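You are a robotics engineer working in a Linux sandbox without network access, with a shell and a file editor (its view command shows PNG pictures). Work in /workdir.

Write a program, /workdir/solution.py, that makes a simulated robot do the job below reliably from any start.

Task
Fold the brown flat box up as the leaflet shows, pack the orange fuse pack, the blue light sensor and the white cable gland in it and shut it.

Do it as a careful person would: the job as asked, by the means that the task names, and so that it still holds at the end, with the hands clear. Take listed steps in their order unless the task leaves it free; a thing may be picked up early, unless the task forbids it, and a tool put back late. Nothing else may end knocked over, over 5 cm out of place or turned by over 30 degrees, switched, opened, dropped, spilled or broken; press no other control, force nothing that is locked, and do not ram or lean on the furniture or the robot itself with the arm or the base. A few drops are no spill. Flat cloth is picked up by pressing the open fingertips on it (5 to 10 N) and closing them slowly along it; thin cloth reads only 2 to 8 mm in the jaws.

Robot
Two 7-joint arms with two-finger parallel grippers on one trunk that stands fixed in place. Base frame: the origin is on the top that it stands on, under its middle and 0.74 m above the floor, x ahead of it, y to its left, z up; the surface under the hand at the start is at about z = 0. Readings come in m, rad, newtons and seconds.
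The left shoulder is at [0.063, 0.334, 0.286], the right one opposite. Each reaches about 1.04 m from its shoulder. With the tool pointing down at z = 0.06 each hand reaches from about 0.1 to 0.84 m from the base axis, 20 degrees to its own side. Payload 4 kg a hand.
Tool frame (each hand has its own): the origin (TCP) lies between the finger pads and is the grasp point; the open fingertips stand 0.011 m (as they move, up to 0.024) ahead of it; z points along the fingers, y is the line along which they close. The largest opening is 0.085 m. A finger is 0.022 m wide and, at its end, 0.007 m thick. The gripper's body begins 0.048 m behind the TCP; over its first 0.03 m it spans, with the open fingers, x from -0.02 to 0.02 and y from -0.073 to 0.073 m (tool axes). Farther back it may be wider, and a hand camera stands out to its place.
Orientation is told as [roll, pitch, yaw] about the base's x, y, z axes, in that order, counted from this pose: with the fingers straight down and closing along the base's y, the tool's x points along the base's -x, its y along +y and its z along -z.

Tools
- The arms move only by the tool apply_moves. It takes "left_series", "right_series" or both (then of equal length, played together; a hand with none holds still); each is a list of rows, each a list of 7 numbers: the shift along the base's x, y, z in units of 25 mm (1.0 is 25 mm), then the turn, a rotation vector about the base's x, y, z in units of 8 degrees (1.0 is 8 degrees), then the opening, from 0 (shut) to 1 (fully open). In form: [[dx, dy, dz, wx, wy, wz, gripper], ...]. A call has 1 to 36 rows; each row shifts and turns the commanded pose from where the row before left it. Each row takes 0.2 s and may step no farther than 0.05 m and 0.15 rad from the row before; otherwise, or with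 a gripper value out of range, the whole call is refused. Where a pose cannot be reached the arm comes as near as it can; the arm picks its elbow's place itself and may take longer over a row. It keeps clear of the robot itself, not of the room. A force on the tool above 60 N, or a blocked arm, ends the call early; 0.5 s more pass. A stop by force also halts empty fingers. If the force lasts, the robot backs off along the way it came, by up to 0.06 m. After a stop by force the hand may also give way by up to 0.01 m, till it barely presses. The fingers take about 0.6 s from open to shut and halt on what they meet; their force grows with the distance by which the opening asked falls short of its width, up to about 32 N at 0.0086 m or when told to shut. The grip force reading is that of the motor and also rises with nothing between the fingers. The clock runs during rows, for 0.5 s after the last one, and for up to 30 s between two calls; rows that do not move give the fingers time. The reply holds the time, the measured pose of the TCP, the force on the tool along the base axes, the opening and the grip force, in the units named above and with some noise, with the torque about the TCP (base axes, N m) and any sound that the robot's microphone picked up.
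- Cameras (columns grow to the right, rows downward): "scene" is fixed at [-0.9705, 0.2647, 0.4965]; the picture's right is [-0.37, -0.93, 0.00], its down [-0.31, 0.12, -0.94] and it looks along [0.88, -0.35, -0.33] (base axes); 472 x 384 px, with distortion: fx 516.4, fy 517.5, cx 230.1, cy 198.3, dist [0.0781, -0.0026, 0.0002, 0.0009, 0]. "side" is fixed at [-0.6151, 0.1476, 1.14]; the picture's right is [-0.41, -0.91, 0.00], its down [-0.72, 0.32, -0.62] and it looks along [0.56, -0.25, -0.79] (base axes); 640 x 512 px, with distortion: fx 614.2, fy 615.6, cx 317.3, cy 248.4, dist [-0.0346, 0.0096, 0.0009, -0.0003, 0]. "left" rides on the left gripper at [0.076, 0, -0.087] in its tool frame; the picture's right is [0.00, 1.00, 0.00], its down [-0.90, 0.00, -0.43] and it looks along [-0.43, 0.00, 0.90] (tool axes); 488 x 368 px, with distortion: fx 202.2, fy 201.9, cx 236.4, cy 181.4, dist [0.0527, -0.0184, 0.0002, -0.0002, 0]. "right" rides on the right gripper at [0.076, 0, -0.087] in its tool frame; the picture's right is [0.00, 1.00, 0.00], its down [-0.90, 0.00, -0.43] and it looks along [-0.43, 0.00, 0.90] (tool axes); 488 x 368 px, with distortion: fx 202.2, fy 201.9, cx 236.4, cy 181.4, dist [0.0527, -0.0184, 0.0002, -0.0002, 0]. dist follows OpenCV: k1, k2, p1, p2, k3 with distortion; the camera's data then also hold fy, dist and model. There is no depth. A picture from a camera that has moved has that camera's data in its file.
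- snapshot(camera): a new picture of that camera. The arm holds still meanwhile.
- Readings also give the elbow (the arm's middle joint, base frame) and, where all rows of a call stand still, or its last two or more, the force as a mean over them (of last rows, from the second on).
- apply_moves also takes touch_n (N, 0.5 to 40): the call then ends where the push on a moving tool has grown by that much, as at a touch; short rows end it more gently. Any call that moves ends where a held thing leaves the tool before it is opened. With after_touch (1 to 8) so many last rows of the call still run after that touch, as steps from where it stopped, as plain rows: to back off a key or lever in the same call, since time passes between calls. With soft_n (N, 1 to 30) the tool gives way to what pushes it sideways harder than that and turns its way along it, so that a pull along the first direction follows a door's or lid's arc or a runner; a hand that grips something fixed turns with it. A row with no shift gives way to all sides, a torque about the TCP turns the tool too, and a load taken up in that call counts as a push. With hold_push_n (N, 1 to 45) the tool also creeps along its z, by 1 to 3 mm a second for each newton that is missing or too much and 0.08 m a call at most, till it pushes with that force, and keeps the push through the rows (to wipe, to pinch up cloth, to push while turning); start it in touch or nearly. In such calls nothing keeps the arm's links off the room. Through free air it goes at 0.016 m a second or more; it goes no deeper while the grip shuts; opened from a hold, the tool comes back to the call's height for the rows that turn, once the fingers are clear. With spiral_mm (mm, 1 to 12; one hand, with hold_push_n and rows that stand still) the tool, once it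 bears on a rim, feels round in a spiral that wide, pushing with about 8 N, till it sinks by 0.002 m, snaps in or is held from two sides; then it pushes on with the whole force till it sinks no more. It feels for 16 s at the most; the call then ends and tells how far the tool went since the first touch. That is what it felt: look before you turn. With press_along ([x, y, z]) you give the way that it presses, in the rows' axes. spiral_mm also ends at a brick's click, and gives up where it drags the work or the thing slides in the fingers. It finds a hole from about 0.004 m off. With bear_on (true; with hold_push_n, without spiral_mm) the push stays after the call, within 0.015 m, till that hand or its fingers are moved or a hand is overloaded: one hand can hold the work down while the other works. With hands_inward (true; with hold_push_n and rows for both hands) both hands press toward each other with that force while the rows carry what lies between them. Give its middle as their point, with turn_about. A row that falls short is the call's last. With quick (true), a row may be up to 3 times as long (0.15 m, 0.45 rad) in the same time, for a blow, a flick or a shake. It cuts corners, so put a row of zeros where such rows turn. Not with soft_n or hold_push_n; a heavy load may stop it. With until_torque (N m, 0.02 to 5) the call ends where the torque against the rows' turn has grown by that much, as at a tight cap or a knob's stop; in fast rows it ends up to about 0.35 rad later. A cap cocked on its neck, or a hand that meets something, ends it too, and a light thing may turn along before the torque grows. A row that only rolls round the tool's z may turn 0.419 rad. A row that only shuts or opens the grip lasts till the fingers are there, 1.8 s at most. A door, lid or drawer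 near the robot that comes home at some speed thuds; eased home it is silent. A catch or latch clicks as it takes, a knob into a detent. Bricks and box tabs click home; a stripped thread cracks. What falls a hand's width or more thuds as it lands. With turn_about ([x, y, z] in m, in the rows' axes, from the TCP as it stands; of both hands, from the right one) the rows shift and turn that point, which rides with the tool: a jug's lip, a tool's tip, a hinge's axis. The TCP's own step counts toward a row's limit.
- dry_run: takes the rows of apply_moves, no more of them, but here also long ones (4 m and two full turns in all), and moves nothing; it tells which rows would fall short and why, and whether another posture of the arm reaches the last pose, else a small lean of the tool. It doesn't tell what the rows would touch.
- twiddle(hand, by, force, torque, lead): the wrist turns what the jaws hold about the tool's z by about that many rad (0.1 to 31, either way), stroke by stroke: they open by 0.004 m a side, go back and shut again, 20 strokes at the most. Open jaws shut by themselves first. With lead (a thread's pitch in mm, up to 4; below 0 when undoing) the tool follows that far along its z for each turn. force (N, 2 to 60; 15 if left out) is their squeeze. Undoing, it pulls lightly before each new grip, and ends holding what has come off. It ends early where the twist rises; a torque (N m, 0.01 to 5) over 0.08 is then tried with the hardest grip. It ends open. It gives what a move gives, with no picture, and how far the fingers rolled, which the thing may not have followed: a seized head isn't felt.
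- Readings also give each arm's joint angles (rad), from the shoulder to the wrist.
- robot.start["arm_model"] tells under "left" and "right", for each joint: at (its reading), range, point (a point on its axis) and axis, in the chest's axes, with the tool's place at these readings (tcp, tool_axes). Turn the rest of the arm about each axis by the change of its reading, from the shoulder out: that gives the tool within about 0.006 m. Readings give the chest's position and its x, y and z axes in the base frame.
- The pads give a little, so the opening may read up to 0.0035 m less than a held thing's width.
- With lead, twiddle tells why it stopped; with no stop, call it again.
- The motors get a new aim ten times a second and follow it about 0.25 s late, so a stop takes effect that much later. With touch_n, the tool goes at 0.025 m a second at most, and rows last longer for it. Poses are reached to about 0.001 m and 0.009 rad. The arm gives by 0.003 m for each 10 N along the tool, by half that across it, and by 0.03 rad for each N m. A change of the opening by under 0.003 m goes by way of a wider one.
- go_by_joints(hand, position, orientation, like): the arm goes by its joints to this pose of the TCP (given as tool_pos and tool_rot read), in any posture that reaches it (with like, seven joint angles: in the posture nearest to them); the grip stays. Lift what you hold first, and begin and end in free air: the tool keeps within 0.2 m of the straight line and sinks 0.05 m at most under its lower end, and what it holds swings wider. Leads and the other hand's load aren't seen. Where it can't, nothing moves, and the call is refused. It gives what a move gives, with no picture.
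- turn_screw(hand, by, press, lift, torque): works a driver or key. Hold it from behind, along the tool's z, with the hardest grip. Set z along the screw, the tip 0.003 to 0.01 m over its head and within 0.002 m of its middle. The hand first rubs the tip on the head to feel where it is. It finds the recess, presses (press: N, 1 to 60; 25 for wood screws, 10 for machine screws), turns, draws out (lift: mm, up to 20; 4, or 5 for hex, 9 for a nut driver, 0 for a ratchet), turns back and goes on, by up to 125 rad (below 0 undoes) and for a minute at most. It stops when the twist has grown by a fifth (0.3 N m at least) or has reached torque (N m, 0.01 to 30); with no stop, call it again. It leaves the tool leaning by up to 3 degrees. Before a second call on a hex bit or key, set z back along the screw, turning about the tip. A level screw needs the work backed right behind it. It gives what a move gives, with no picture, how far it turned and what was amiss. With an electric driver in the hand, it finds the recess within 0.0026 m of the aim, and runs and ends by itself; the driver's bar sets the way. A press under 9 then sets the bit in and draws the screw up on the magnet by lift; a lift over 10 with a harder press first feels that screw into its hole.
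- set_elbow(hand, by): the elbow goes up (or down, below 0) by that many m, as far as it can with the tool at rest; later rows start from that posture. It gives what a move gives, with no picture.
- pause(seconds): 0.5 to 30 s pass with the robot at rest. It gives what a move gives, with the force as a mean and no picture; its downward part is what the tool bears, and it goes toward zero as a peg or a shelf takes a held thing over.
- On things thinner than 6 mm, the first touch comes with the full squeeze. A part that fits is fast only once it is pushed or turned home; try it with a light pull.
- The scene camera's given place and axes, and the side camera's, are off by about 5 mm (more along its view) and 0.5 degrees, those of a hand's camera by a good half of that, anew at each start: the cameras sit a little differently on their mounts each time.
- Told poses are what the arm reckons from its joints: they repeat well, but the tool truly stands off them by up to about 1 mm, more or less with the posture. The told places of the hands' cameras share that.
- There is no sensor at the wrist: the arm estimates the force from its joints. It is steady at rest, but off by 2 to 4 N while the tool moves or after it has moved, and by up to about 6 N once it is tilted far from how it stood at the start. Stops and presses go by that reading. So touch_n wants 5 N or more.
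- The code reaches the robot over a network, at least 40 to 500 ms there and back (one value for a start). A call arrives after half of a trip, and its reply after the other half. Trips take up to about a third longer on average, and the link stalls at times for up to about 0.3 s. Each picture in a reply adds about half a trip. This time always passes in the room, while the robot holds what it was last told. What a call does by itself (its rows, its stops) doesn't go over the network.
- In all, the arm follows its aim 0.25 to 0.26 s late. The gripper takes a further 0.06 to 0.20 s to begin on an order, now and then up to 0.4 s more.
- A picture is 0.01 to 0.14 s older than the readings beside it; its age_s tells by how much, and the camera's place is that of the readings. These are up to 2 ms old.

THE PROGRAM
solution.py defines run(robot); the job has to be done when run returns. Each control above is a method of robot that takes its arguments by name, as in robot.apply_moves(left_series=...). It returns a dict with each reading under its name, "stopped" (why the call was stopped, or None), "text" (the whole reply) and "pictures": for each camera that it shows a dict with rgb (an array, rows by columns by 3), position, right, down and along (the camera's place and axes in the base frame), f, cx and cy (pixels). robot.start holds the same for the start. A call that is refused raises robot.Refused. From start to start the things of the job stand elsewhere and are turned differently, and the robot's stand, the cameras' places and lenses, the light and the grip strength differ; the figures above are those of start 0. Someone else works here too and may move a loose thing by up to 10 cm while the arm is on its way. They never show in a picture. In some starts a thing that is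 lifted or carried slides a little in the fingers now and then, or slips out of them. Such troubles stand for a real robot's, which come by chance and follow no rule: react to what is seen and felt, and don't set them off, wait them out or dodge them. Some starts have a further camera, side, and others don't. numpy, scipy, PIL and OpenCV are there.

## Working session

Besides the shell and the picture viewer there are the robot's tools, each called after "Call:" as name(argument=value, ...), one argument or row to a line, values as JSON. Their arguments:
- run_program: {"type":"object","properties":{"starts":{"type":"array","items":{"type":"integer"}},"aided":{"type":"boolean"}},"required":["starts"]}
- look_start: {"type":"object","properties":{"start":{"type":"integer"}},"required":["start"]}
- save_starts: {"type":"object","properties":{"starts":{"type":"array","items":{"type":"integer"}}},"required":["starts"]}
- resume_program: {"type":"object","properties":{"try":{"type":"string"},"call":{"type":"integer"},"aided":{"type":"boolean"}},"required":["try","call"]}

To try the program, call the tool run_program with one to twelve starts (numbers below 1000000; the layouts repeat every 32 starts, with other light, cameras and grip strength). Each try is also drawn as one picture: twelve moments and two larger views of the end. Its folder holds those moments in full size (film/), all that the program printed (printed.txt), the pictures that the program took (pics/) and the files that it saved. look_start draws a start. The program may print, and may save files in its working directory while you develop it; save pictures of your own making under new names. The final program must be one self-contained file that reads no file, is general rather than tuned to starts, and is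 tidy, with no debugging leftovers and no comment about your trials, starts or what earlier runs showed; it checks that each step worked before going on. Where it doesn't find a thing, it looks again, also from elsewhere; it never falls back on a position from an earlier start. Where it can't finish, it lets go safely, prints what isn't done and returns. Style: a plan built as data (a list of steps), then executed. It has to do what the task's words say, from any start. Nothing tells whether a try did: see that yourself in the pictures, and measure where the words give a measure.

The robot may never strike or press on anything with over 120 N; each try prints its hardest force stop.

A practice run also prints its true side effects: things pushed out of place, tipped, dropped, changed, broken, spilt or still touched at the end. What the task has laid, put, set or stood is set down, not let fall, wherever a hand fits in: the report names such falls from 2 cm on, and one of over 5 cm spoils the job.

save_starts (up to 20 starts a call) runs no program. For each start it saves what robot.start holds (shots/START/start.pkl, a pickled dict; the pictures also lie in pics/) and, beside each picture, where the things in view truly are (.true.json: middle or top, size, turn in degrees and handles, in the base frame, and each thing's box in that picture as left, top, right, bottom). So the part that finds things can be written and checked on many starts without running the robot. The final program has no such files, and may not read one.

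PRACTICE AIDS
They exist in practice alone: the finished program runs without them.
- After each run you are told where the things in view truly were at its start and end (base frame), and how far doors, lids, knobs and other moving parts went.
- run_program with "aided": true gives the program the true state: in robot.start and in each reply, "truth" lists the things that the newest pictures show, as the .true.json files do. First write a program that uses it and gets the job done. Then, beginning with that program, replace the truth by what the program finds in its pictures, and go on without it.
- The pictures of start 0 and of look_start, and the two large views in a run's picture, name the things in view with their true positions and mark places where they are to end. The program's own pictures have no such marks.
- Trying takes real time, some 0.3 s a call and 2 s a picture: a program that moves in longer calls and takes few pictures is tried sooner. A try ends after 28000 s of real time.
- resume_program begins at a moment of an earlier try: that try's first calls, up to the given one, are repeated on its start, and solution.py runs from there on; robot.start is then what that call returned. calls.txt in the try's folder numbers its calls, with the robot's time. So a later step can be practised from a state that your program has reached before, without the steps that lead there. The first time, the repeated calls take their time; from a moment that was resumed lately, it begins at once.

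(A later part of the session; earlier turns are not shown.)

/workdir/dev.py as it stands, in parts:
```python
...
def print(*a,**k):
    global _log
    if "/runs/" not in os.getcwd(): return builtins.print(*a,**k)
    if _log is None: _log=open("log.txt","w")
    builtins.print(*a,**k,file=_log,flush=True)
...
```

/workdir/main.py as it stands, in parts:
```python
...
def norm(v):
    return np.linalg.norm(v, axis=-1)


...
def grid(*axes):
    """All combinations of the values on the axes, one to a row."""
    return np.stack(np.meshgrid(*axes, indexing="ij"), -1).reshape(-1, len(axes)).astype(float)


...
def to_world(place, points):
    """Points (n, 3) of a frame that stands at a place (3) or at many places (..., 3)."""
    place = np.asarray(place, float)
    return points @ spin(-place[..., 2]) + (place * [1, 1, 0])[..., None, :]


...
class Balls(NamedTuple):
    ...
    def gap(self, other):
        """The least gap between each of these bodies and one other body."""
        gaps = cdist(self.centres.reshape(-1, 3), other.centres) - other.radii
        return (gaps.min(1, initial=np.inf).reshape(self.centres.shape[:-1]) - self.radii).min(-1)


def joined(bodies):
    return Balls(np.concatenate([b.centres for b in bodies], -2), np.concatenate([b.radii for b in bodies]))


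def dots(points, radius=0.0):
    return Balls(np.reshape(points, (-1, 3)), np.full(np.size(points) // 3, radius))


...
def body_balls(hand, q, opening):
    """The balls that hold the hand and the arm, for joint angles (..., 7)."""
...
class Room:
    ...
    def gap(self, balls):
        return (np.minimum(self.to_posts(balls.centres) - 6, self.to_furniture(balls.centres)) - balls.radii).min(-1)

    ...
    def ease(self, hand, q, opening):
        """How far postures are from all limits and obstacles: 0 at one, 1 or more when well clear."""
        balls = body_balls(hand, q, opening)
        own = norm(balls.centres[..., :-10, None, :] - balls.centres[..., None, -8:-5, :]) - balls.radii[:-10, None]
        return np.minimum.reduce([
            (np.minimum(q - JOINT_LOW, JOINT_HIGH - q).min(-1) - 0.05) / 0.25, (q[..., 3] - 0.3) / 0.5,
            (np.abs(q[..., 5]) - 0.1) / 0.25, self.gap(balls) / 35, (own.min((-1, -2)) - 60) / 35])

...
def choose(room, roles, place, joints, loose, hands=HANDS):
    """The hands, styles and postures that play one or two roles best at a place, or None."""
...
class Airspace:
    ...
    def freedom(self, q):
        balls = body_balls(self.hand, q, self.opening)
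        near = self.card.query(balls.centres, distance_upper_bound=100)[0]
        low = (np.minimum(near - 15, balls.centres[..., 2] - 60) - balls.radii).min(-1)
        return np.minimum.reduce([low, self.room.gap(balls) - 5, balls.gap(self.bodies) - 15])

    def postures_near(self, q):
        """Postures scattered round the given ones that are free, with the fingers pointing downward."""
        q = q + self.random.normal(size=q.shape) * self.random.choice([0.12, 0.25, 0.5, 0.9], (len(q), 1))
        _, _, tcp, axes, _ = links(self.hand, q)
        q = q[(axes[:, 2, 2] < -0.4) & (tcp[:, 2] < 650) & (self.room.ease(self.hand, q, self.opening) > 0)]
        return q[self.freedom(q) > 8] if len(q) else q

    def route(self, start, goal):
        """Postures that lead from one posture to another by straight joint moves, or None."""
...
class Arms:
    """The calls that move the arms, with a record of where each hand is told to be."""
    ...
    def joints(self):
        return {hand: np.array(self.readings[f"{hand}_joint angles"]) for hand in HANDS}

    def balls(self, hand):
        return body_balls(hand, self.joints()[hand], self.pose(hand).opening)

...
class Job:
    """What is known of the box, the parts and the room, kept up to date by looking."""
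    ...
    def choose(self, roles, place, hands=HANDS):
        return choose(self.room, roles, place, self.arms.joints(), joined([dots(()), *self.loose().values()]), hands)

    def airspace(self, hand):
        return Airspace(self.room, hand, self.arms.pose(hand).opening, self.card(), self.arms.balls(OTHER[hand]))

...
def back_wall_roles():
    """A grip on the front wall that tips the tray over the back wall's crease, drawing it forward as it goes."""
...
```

```bash
cd /workdir && grep -B7 -A2 "out of reach" runs/050_start13/log.txt | grep -v snaps | sed 's/apply //; s/  */ /g; s/\. / /g; s/\.\]/]/g' | cut -c1-330 | head -40; echo; grep -B7 -A2 "out of reach" runs/050_start22/log.txt | grep -v snaps | sed 's/apply //; s/  */ /g; s/\. / /g; s/\.\]/]/g' | cut -c1-330 | head -30
```

```text
 #28 t71 r[-156.2 -500.5 118.9] w45 F[-0 -1 -0]
 #29 t81 go_by r[ 39.1 -288.1 120 ] w45 F[-1 -1 0]
 part white cable gland err [ 1.1 -0.8 -0.1] doubt 3.0
 #31 t82 r[ 40.4 -291.7 64.5] w45 F[-2 1 -0]
 #32 t85 r[ 40.2 -291.6 10.1] w45 F[-1 -2 2]
 #33 t86 r[ 40.2 -291 7.7] w23 F[-0 -1 2]
 #34 t90 r[ 177.3 -374.8 37.4] w23 F[-1 -1 1] !! right hand out of reach, approached as far as the arm can: row 15 (row 15: joint 6, 7 at its end (1 is at the shoulder); short by 0.004 m and 0.035 rad)
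>> moving the white cable gland: a pose was out of reach
 #35 t92 r[ 176.9 -373.4 95.6] w23 F[-1 1 1] !! right hand out of reach, approached as far as the arm can: row 7 (row 7: joint 6, 7 at its end (1 is at the shoulder); short by 0.01 m and 0.0 rad)
>> fold the sides up: a pose was out of reach
 #36 t94 r[ 177.2 -373.4 96.9] w38 F[-0 1 1] !! heard: thud
 #37 t95 r[ 176.5 -372.1 116.5] w39 F[-0 0 1] !! right hand out of reach, approached as far as the arm can: row 3 (row 3: joint 6, 7 at its end (1 is at the shoulder); short by 0.01 m and 0.0 rad)
>> the right hand could not rise freely: a pose was out of reach

 #252 t597 go_by r[ -59.2 -175.5 117.2] w0 F[ 1 -1 -0]
 #253 t599 r[ -59.8 -176.3 121.7] w60 F[ 1 -1 -0]
 part blue light sensor err [5.4 6.2 1.1] doubt 3.3
 #255 t600 r[ -60.3 -180.7 67.1] w60 F[ 1 -1 1]
 #256 t603 r[ -59.6 -180.5 10.8] w60 F[ 1 -1 1]
 #257 t604 r[ -58.8 -179.8 7.8] w37 F[-0 -1 1]
 #258 t610 r[187.8 -66 81 ] w37 F[-0 -2 -1] !! right hand out of reach, approached as far as the arm can: row 25 (row 25: joint 6, 7 at its end (1 is at the shoulder); short by 0.014 m and 0.087 rad) X=231 Y=57
>> moving the blue light sensor: a pose was out of reach
 #259 t612 r[188.6 -63.9 107.6] w37 F[ 0 -2 -2] !! right hand out of reach, approached as far as the arm can: row 4 (row 4: joint 6, 7 at its end (1 is at the shoulder); short by 0.009 m and 0.0 rad)
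>> crease the front wall: a pose was out of reach
 #260 t613 r[189.2 -64.2 110 ] w52 F[ 0 -2 -1] !! heard: thud
 #261 t614 r[189.6 -62.9 129.3] w52 F[ 1 -3 -2] !! right hand out of reach, approached as far as the arm can: row 3 (row 3: joint 6, 7 at its end (1 is at the shoulder); short by 0.011 m and 0.0 rad)
>> the right hand could not rise freely: a pose was out of reach
```

```bash
cd /workdir && ./seg 050_start20 0 200 250 | head -62; ./seg 050_start20 9 12 250
```

```text
== 0 fold the sides up call 12 t26 wall 36
 bring ease 0.98 box [484 -70 19] [('r', 48, 0.67, 'z', [0.43, 0.26, -0.87], 'x', [-0.7, -0.5, -0.5])]
 #13 t34 go_by r[178.5 -61.2 300.9] w0 F[ 1 -3 0]
 #14 t39 go_by r[ 147.8 -261.8 119.2] w0 F[ 1 -0 0]
 #15 t40 r[ 145.1 -262.7 124.4] w62 F[ 1 -1 1]
 part orange fuse pack err [4.9 1.3 0.6] doubt 4.6
 #17 t41 r[ 148 -259.1 69.4] w62 F[-1 -0 -1]
 #18 t43 r[ 147.7 -258.8 14.2] w62 F[2 0 3]
 #19 t45 r[ 150.5 -258.1 9.4] w0 F[2 0 2]
>> moving the orange fuse pack: the fingers are empty
 #20 t48 r[ 151.3 -258 125.8] w0 F[ 1 -2 1]
 bring ease 1.00 box [484 -70 19] [('r', 85, 0.02, 'z', [0.0, 0.0, -1.0], 'x', [-0.0, -1.0, 0.0])]
 #21 t50 go_by r[ 145.8 -239.8 269 ] w0 F[1 1 1]
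 part orange fuse pack err [2.2 0.3 0.5] doubt 2.9
 bring ease 0.86 box [484 -70 19] [('r', 48, 0.62, 'z', [0.41, 0.28, -0.87], 'x', [-0.7, -0.5, -0.5])]
 #23 t53 go_by r[ 196.2 -340.7 119.3] w0 F[ 1 -0 1]
 #24 t55 r[ 193.3 -341.4 124.3] w62 F[ 1 -0 1]
 part orange fuse pack err [4.5 1 0.6] doubt 4.7
 #26 t56 r[ 195.4 -342.1 69.1] w62 F[ 2 -0 2]
 #27 t58 r[ 196.2 -341.5 14 ] w62 F[ 1 -2 1]
 #28 t60 r[ 197.7 -340.9 9.9] w38 F[ 2 -2 1]
 #29 t63 r[ 259.9 -430 39.8] w38 F[ 1 -1 2]
 #30 t64 r[ 259.6 -429.8 24.6] w38 F[ 0 -1 2]
 #31 t65 r[ 259.7 -430.4 10.5] w38 F[-0 -0 1]
 #32 t66 r[ 258.6 -430.6 12.4] w53 F[-0 -1 1]
 #33 t68 r[ 258.6 -430.7 38.5] w53 F[-0 -1 2]
 #34 t69 r[ 258.1 -430.1 122.7] w53 F[ 1 -0 2]
 bring ease 1.00 box [484 -70 19] [('r', 42, 0.53, 'z', [0.12, -0.23, -0.97], 'x', [0.4, -0.9, 0.3])]
 #35 t71 r[ 258.8 -430.2 121.6] w45 F[ 1 -1 2]
 #36 t74 go_by r[ 179.1 -272.2 86.6] w45 F[ 1 -1 0]
 #37 t76 go_by r[ 158.4 -162.2 119.9] w45 F[ 1 -2 -0]
 part white cable gland err [-0 3.7 1.9] doubt 2.6
 #39 t78 r[ 156 -152.2 65.1] w45 F[ 2 -1 -0]
 #40 t80 r[ 156.2 -152 9.4] w45 F[ 2 -2 1]
 #41 t81 r[ 156.3 -152.8 7.5] w23 F[ 1 -1 1]
 #42 t85 r[ 363 -243.7 37.3] w0 F[ 2 0 -0] !! stopped in row 19 (right hand): the held thing left the tool; the commanded pose is now the measured one
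>> moving the white cable gland: stopped in row 19 (right hand): the held thing left the tool; the commanded pose is now the measured one
 #43 t88 r[ 362.7 -243.7 124.8] w0 F[ 2 -1 1]
 bring ease 1.00 box [484 -70 19] [('r', 84, 0.22, 'z', [0.0, 0.0, -1.0], 'x', [-0.0, -1.0, 0.0])]
 #44 t91 go_by r[ 224.5 -169 269.1] w0 F[2 0 1]
 part white cable gland err [5.6 4.7 6.2] doubt 6.6
 bring ease 0.91 box [484 -70 19] [('r', 36, 0.47, 'z', [0.24, 0.11, -0.97], 'x', [-0.9, -0.4, -0.3])]
 #46 t95 go_by r[ 433.6 -241.1 117.9] w0 F[ 1 0 -0]
 #47 t96 r[ 433 -240.9 119.9] w46 F[ 1 -1 -0]
 part white cable gland err [4.9 1.7 2.8] doubt 4.7
 #49 t98 r[ 431.2 -243.6 66 ] w46 F[ 0 -1 1]
 #50 t100 r[ 431.6 -243 9 ] w46 F[ 1 -1 1]
 #51 t101 r[ 432.1 -244.2 8 ] w23 F[ 2 -1 1]
 #52 t104 r[ 400.7 -260.1 37.5] w23 F[ 0 -0 -1]
 #53 t105 r[ 399.9 -260.1 21.9] w23 F[0 0 3]
 #54 t106 r[ 400 -259.3 8 ] w23 F[ 0 -0 1]
 #55 t107 r[ 399.8 -259.4 9.2] w38 F[ 0 -0 1]
 #56 t108 r[ 400.6 -259.7 34.1] w38 F[ 2 -0 -0]
 #57 t110 r[ 400.1 -259.5 119 ] w38 F[ 1 -0 1]
 bring ease 1.00 box [484 -70 19] [('l', 207, 0.01, 'z', [0.0, 0.0, -1.0], 'x', [0.9, -0.5, 0.0])]
 #58 t111 r[ 400.5 -259.6 117.6] w0 F[ 1 -0 2]
 #59 t114 go_by l[-10.1 221.1 118.2] w0 F[ 3 -2 -1]
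 fit True n74 sh0.96 d0.8 moved [-0.2 0.8 0.1] err [ 1.1 -0 0.7]
 #61 t115 l[-10.1 222.4 118 ] w0 F[ 2 -2 -1]
 #62 t117 l[-10.2 222 16.9] w0 F[ 0 -2 1]
 #63 t118 l[-10.3 222 2.8] w0 F[1 1 3]
 #64 t119 l[-10.3 222.1 2.7] w0 F[ 2 -0 6]
== 9 fold the back wall up call 311 t641 wall 941
 bring ease 1.00 box [709 -59 48] [('r', 17, 0.26, 'z', [-0.57, 0.0, -0.82], 'x', [0.8, 0.0, -0.6])]
>> fold the back wall up: the left arm finds no way out
 hinges {'bw': (104, -0.0)} lead 13874
 hinges {'bw': (105, -0.0)} lead 13417
 fit False n76 sh0.35 d1.6 moved [-143.3 144.7 0.3] err [-141.6 144.7 0.6]
 bring ease 1.00 box [709 -59 48] [('r', 103, 0.01, 'z', [0.0, 0.0, -1.0], 'x', [0.9, -0.5, 0.0])]
 #314 t649 go_by r[ -4.3 125.8 238.8] w0 F[-0 -2 0]
 hinges {'bw': (-1, -0.0)} lead 28362
 hinges {'bw': (-1, -0.0)} lead 28325
 fit True n267 sh0.92 d0.7 moved [ 0.4 -0 0.1] err [ 2.1 -0 0.4]
 check False
```

```bash
cd /workdir && ls runs/050_start1 runs/050_start1/film; cat > t5.py <<'E'
import pickle,sys,glob
from devjob import *
def load(run,call):
    S=pickle.load(open(glob.glob(f'/workdir/runs/{run}/st/{call}.pkl')[0],'rb'))
    job=Job.__new__(Job); job.__dict__.update(S['job']); job.arms=Arms.__new__(Arms); job.arms.__dict__.update(S['arms']); return job
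if __name__=='__main__':
    job=load('050_start20',311); roles=back_wall_roles(); c=job.choose(roles,job.place)
    dome = grid((-60, 60), (-110, 0, 110, 220), (80,))
    work=joined([t.swept for t in c.trials]+[dots(to_world([job.place], dome), 105)])
    a=job.airspace('left'); q=job.arms.joints()['left']; print(q.round(2),a.freedom(q[None]),job.room.ease('left',q[None],0),job.arms.balls('left').gap(work),job.arms.balls('left').gap(job.arms.balls('right')))
    p=a.postures_near(np.tile(q,(3000,1))); print(len(p)); g=body_balls('left',p,0).gap(work); p=p[g>45]; print(len(p),np.sort(norm(p-q))[:8])
    for goal in p[np.argsort(norm(p-q))[:8]]: print(a.route(q,goal) is not None, a.freedom(np.linspace(q,goal,12)))
E
python t5.py
```

```text
runs/050_start1:
calls.txt
film
film.png
log.txt
main_copy.py
pics
printed.txt
solution.py
st
views.pkl

runs/050_start1/film:
00_0s.png
01_0s.png
02_6s.png
03_6s.png
04_6s.png
05_6s.png
06_16s.png
07_16s.png
08_16s.png
09_16s.png
10_18s.png
11_18s.png
[ 1.2  0.9 -0.1  0.9 -0.1  1.2  2.7] [43.8] [1.3] -56.548102856378364 75.8512821683372
708
88 [0.5 0.5 0.5 0.6 0.6 0.6 0.6 0.6]
False [ 43.8  19.2  -4.  -32.1 -57.2 -78.8 -96.5 -83.1 -58.8 -31.6  -3.9  24. ]
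False [ 43.8  24.1   4.3 -16.9 -38.1 -58.5 -74.4 -69.4 -53.6 -35.8 -14.5   8.3]
False [ 43.8  26.2   6.2 -12.1 -32.8 -60.2 -79.4 -80.6 -50.3 -39.8  -7.4  29.7]
False [  43.8   12.7  -19.2  -49.7  -79.7 -101.3  -74.4  -38.9   -3.3   29.    53.3   51.9]
True [ 43.8  19.6 -13.6 -43.2 -56.8 -43.5 -49.5 -38.9 -21.9   0.2  19.7  23.6]
False [ 43.8  19.2  -4.9 -30.3 -54.4 -71.6 -70.  -50.5 -25.9  -3.5  19.4  38.6]
False [ 43.8  16.8  -9.5 -33.8 -52.  -79.6 -97.3 -82.3 -62.6 -38.6 -11.7  14.1]
False [ 43.8  17.  -12.2 -40.7 -64.5 -69.5 -54.6 -32.6  -4.7  25.5  53.3  45.9]
```

View /workdir/runs/050_start1/film.png

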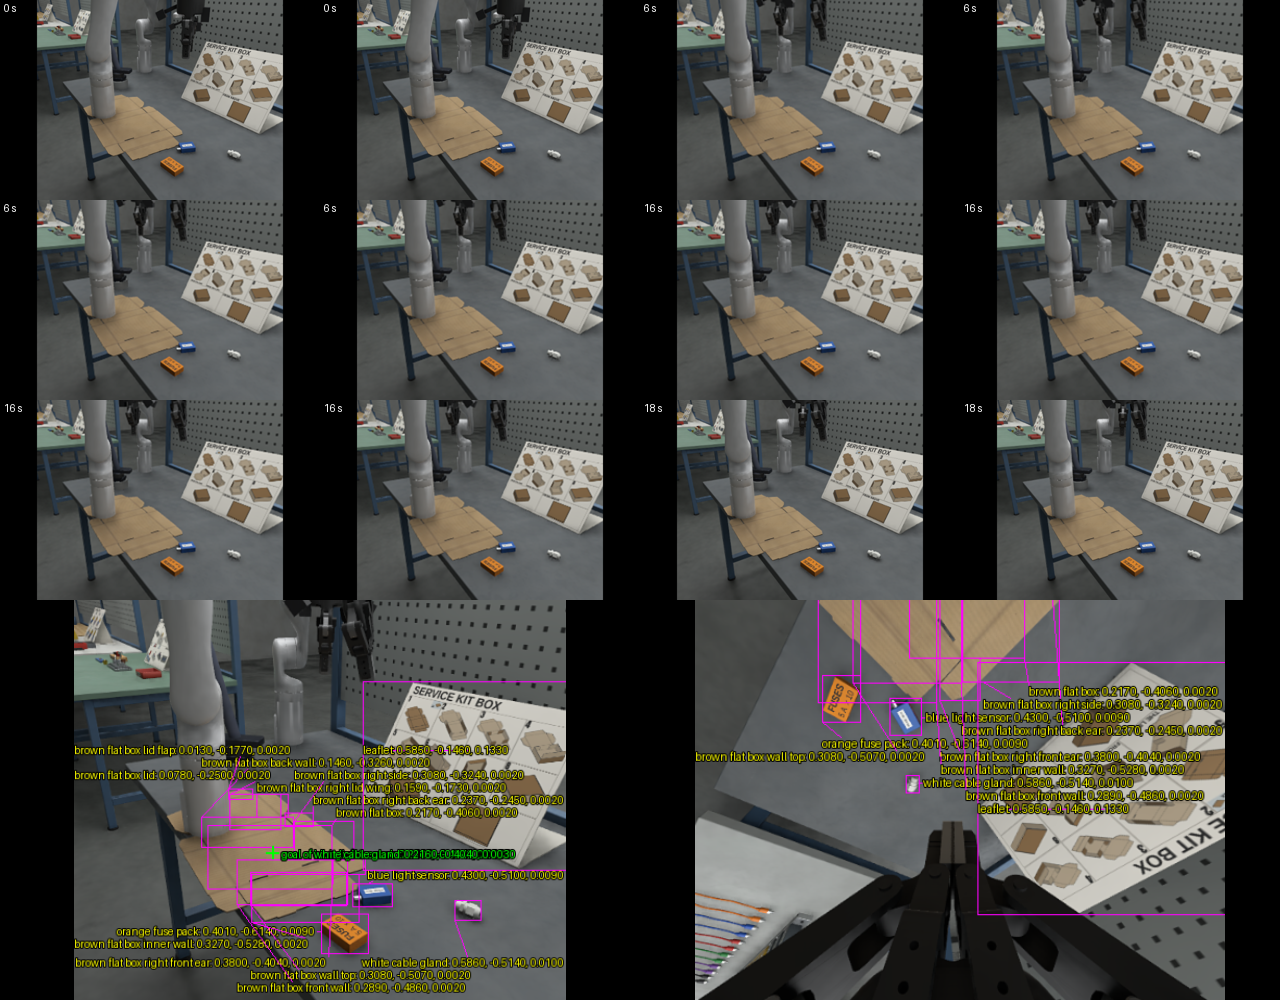

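```bash
cd /workdir && ./seg 050_start4 2 40 200 | grep -v hinges; ./seg 050_start22 5 200 220 | grep -A22 -m1 "fingers are empty" | head -5; grep -h "fit False" runs/050*/log.txt | cut -c1-120 | head -20
```

```text
== 2 turn the right back ear in call 55 t135 wall 179
 bring ease 0.80 box [481 -73 80] [('r', 58, 0.09, 'z', [0.22, 0.13, -0.97], 'x', [-0.8, -0.5, -0.3]), ('l', 9, 0.28, 'z', [-0.28, 0.45, -0.85], 'x', [-0.1, -0.9, -0.4])]
 #56 t143 go_by r[-55.3 -26.5 137 ] w0 F[1 1 1]
 #57 t144 go_by r[-28.1 -14.9 120.5] w0 F[0 2 0]
 #58 t151 go_by l[126.5 123.2 115.1] w0 F[ 0 1 -1]
 fit False n127 sh0.54 d0.5 moved [ 2.9 -1.1 -0.2] err [2.3 0.8 0.5]
 bring ease 1.00 box [481 -73 80] [('r', 103, 0.09, 'z', [0.0, 0.0, -1.0], 'x', [0.9, -0.5, 0.0])]
 #63 t160 go_by r[ 7.5 16.9 308.6] w0 F[ 0 2 -1]
 fit True n464 sh0.92 d0.8 moved [ 1.3 -1.6 -0.5] err [0.7 0.2 0.2]
 bring ease 0.80 box [483 -73 79] [('r', 58, 0.09, 'z', [0.22, 0.13, -0.97], 'x', [-0.8, -0.5, -0.3]), ('l', 9, 0.28, 'z', [-0.28, 0.45, -0.85], 'x', [-0.1, -0.9, -0.4])]
 #65 t167 go_by r[-28.7 -14.1 120.6] w0 F[-1 2 -0]
 #66 t168 go_by l[126.5 123 115 ] w0 F[-1 0 -2]
 #67 t169 l[127.3 120.4 115.1] w0 F[-0 1 -1] r[-29.6 -16.1 120.7] w0 F[-0 1 -0]
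 #68 t171 r[-29.7 -15.2 20.1] w0 F[ 1 2 -1]
 #69 t173 r[-30.2 -15.8 5.4] w0 F[1 1 5]
 #70 t174 r[-30.2 -15.8 5.2] w0 F[ 2 2 12]
 #71 t174 r[-30.2 -15.8 5.1] w0 F[ 1 1 15]
 #72 t177 l[127.1 120.7 13.9] w0 F[ 1 1 -0] (rF[ 1 1 15])
 #73 t183 l[80.6 71.4 36.2] w0 F[-1 2 -2] (rF[-3 -3 14]) rs=71 rbe=151 X=309 Y=-415
 #74 t188 pause (rF[-2 -3 14]) rbe=150
 #75 t191 l[ 79.6 135.3 114.8] w0 F[ 0 2 -1] (rF[-2 -3 14]) rbe=87
 #76 t192 r[-12.9 6.9 9.7] w0 F[2 0 0]
 #77 t194 r[-13.3 7.6 121.9] w0 F[ 1 1 -2]
 fit True n136 sh0.72 d0.6 moved [ 17.9 -20.2 -0.3] err [-0.3 1 -0.1]
 check True
>> moving the white cable gland: the fingers are empty
 #206 t491 r[ 381.5 -210.3 39.5] w0 F[-0 -0 0] !! stopped in row 1 (right hand): the held thing left the tool; the commanded pose is now the measured one
 #207 t494 l[-157.6 -220.1 493.2] w0 F[ 1 -1 0] r[ 380.7 -209.7 125.3] w0 F[-2 0 1]
 bring ease 1.00 box [204 79 162] [('r', 49, 0.06, 'z', [0.0, 0.0, -1.0], 'x', [-0.9, 0.5, 0.0])]
 #208 t498 go_by r[ 601.1 -281.9 258.9] w0 F[-2 1 2]
  fit False n98 sh0.54 d1.1 moved [35.  34.2 -0.3] err [36.  32.8 -0.3]
  fit False n76 sh0.35 d1.6 moved [-143.3  144.7    0.3] err [-141.6  144.7    0.6]
  fit False n127 sh0.54 d0.5 moved [ 2.9 -1.1 -0.2] err [2.3 0.8 0.5]
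  fit False n16 sh0.17 d3.0 moved [-120.    47.8    9.9] err [  8.8 -49.1   9.6]
```

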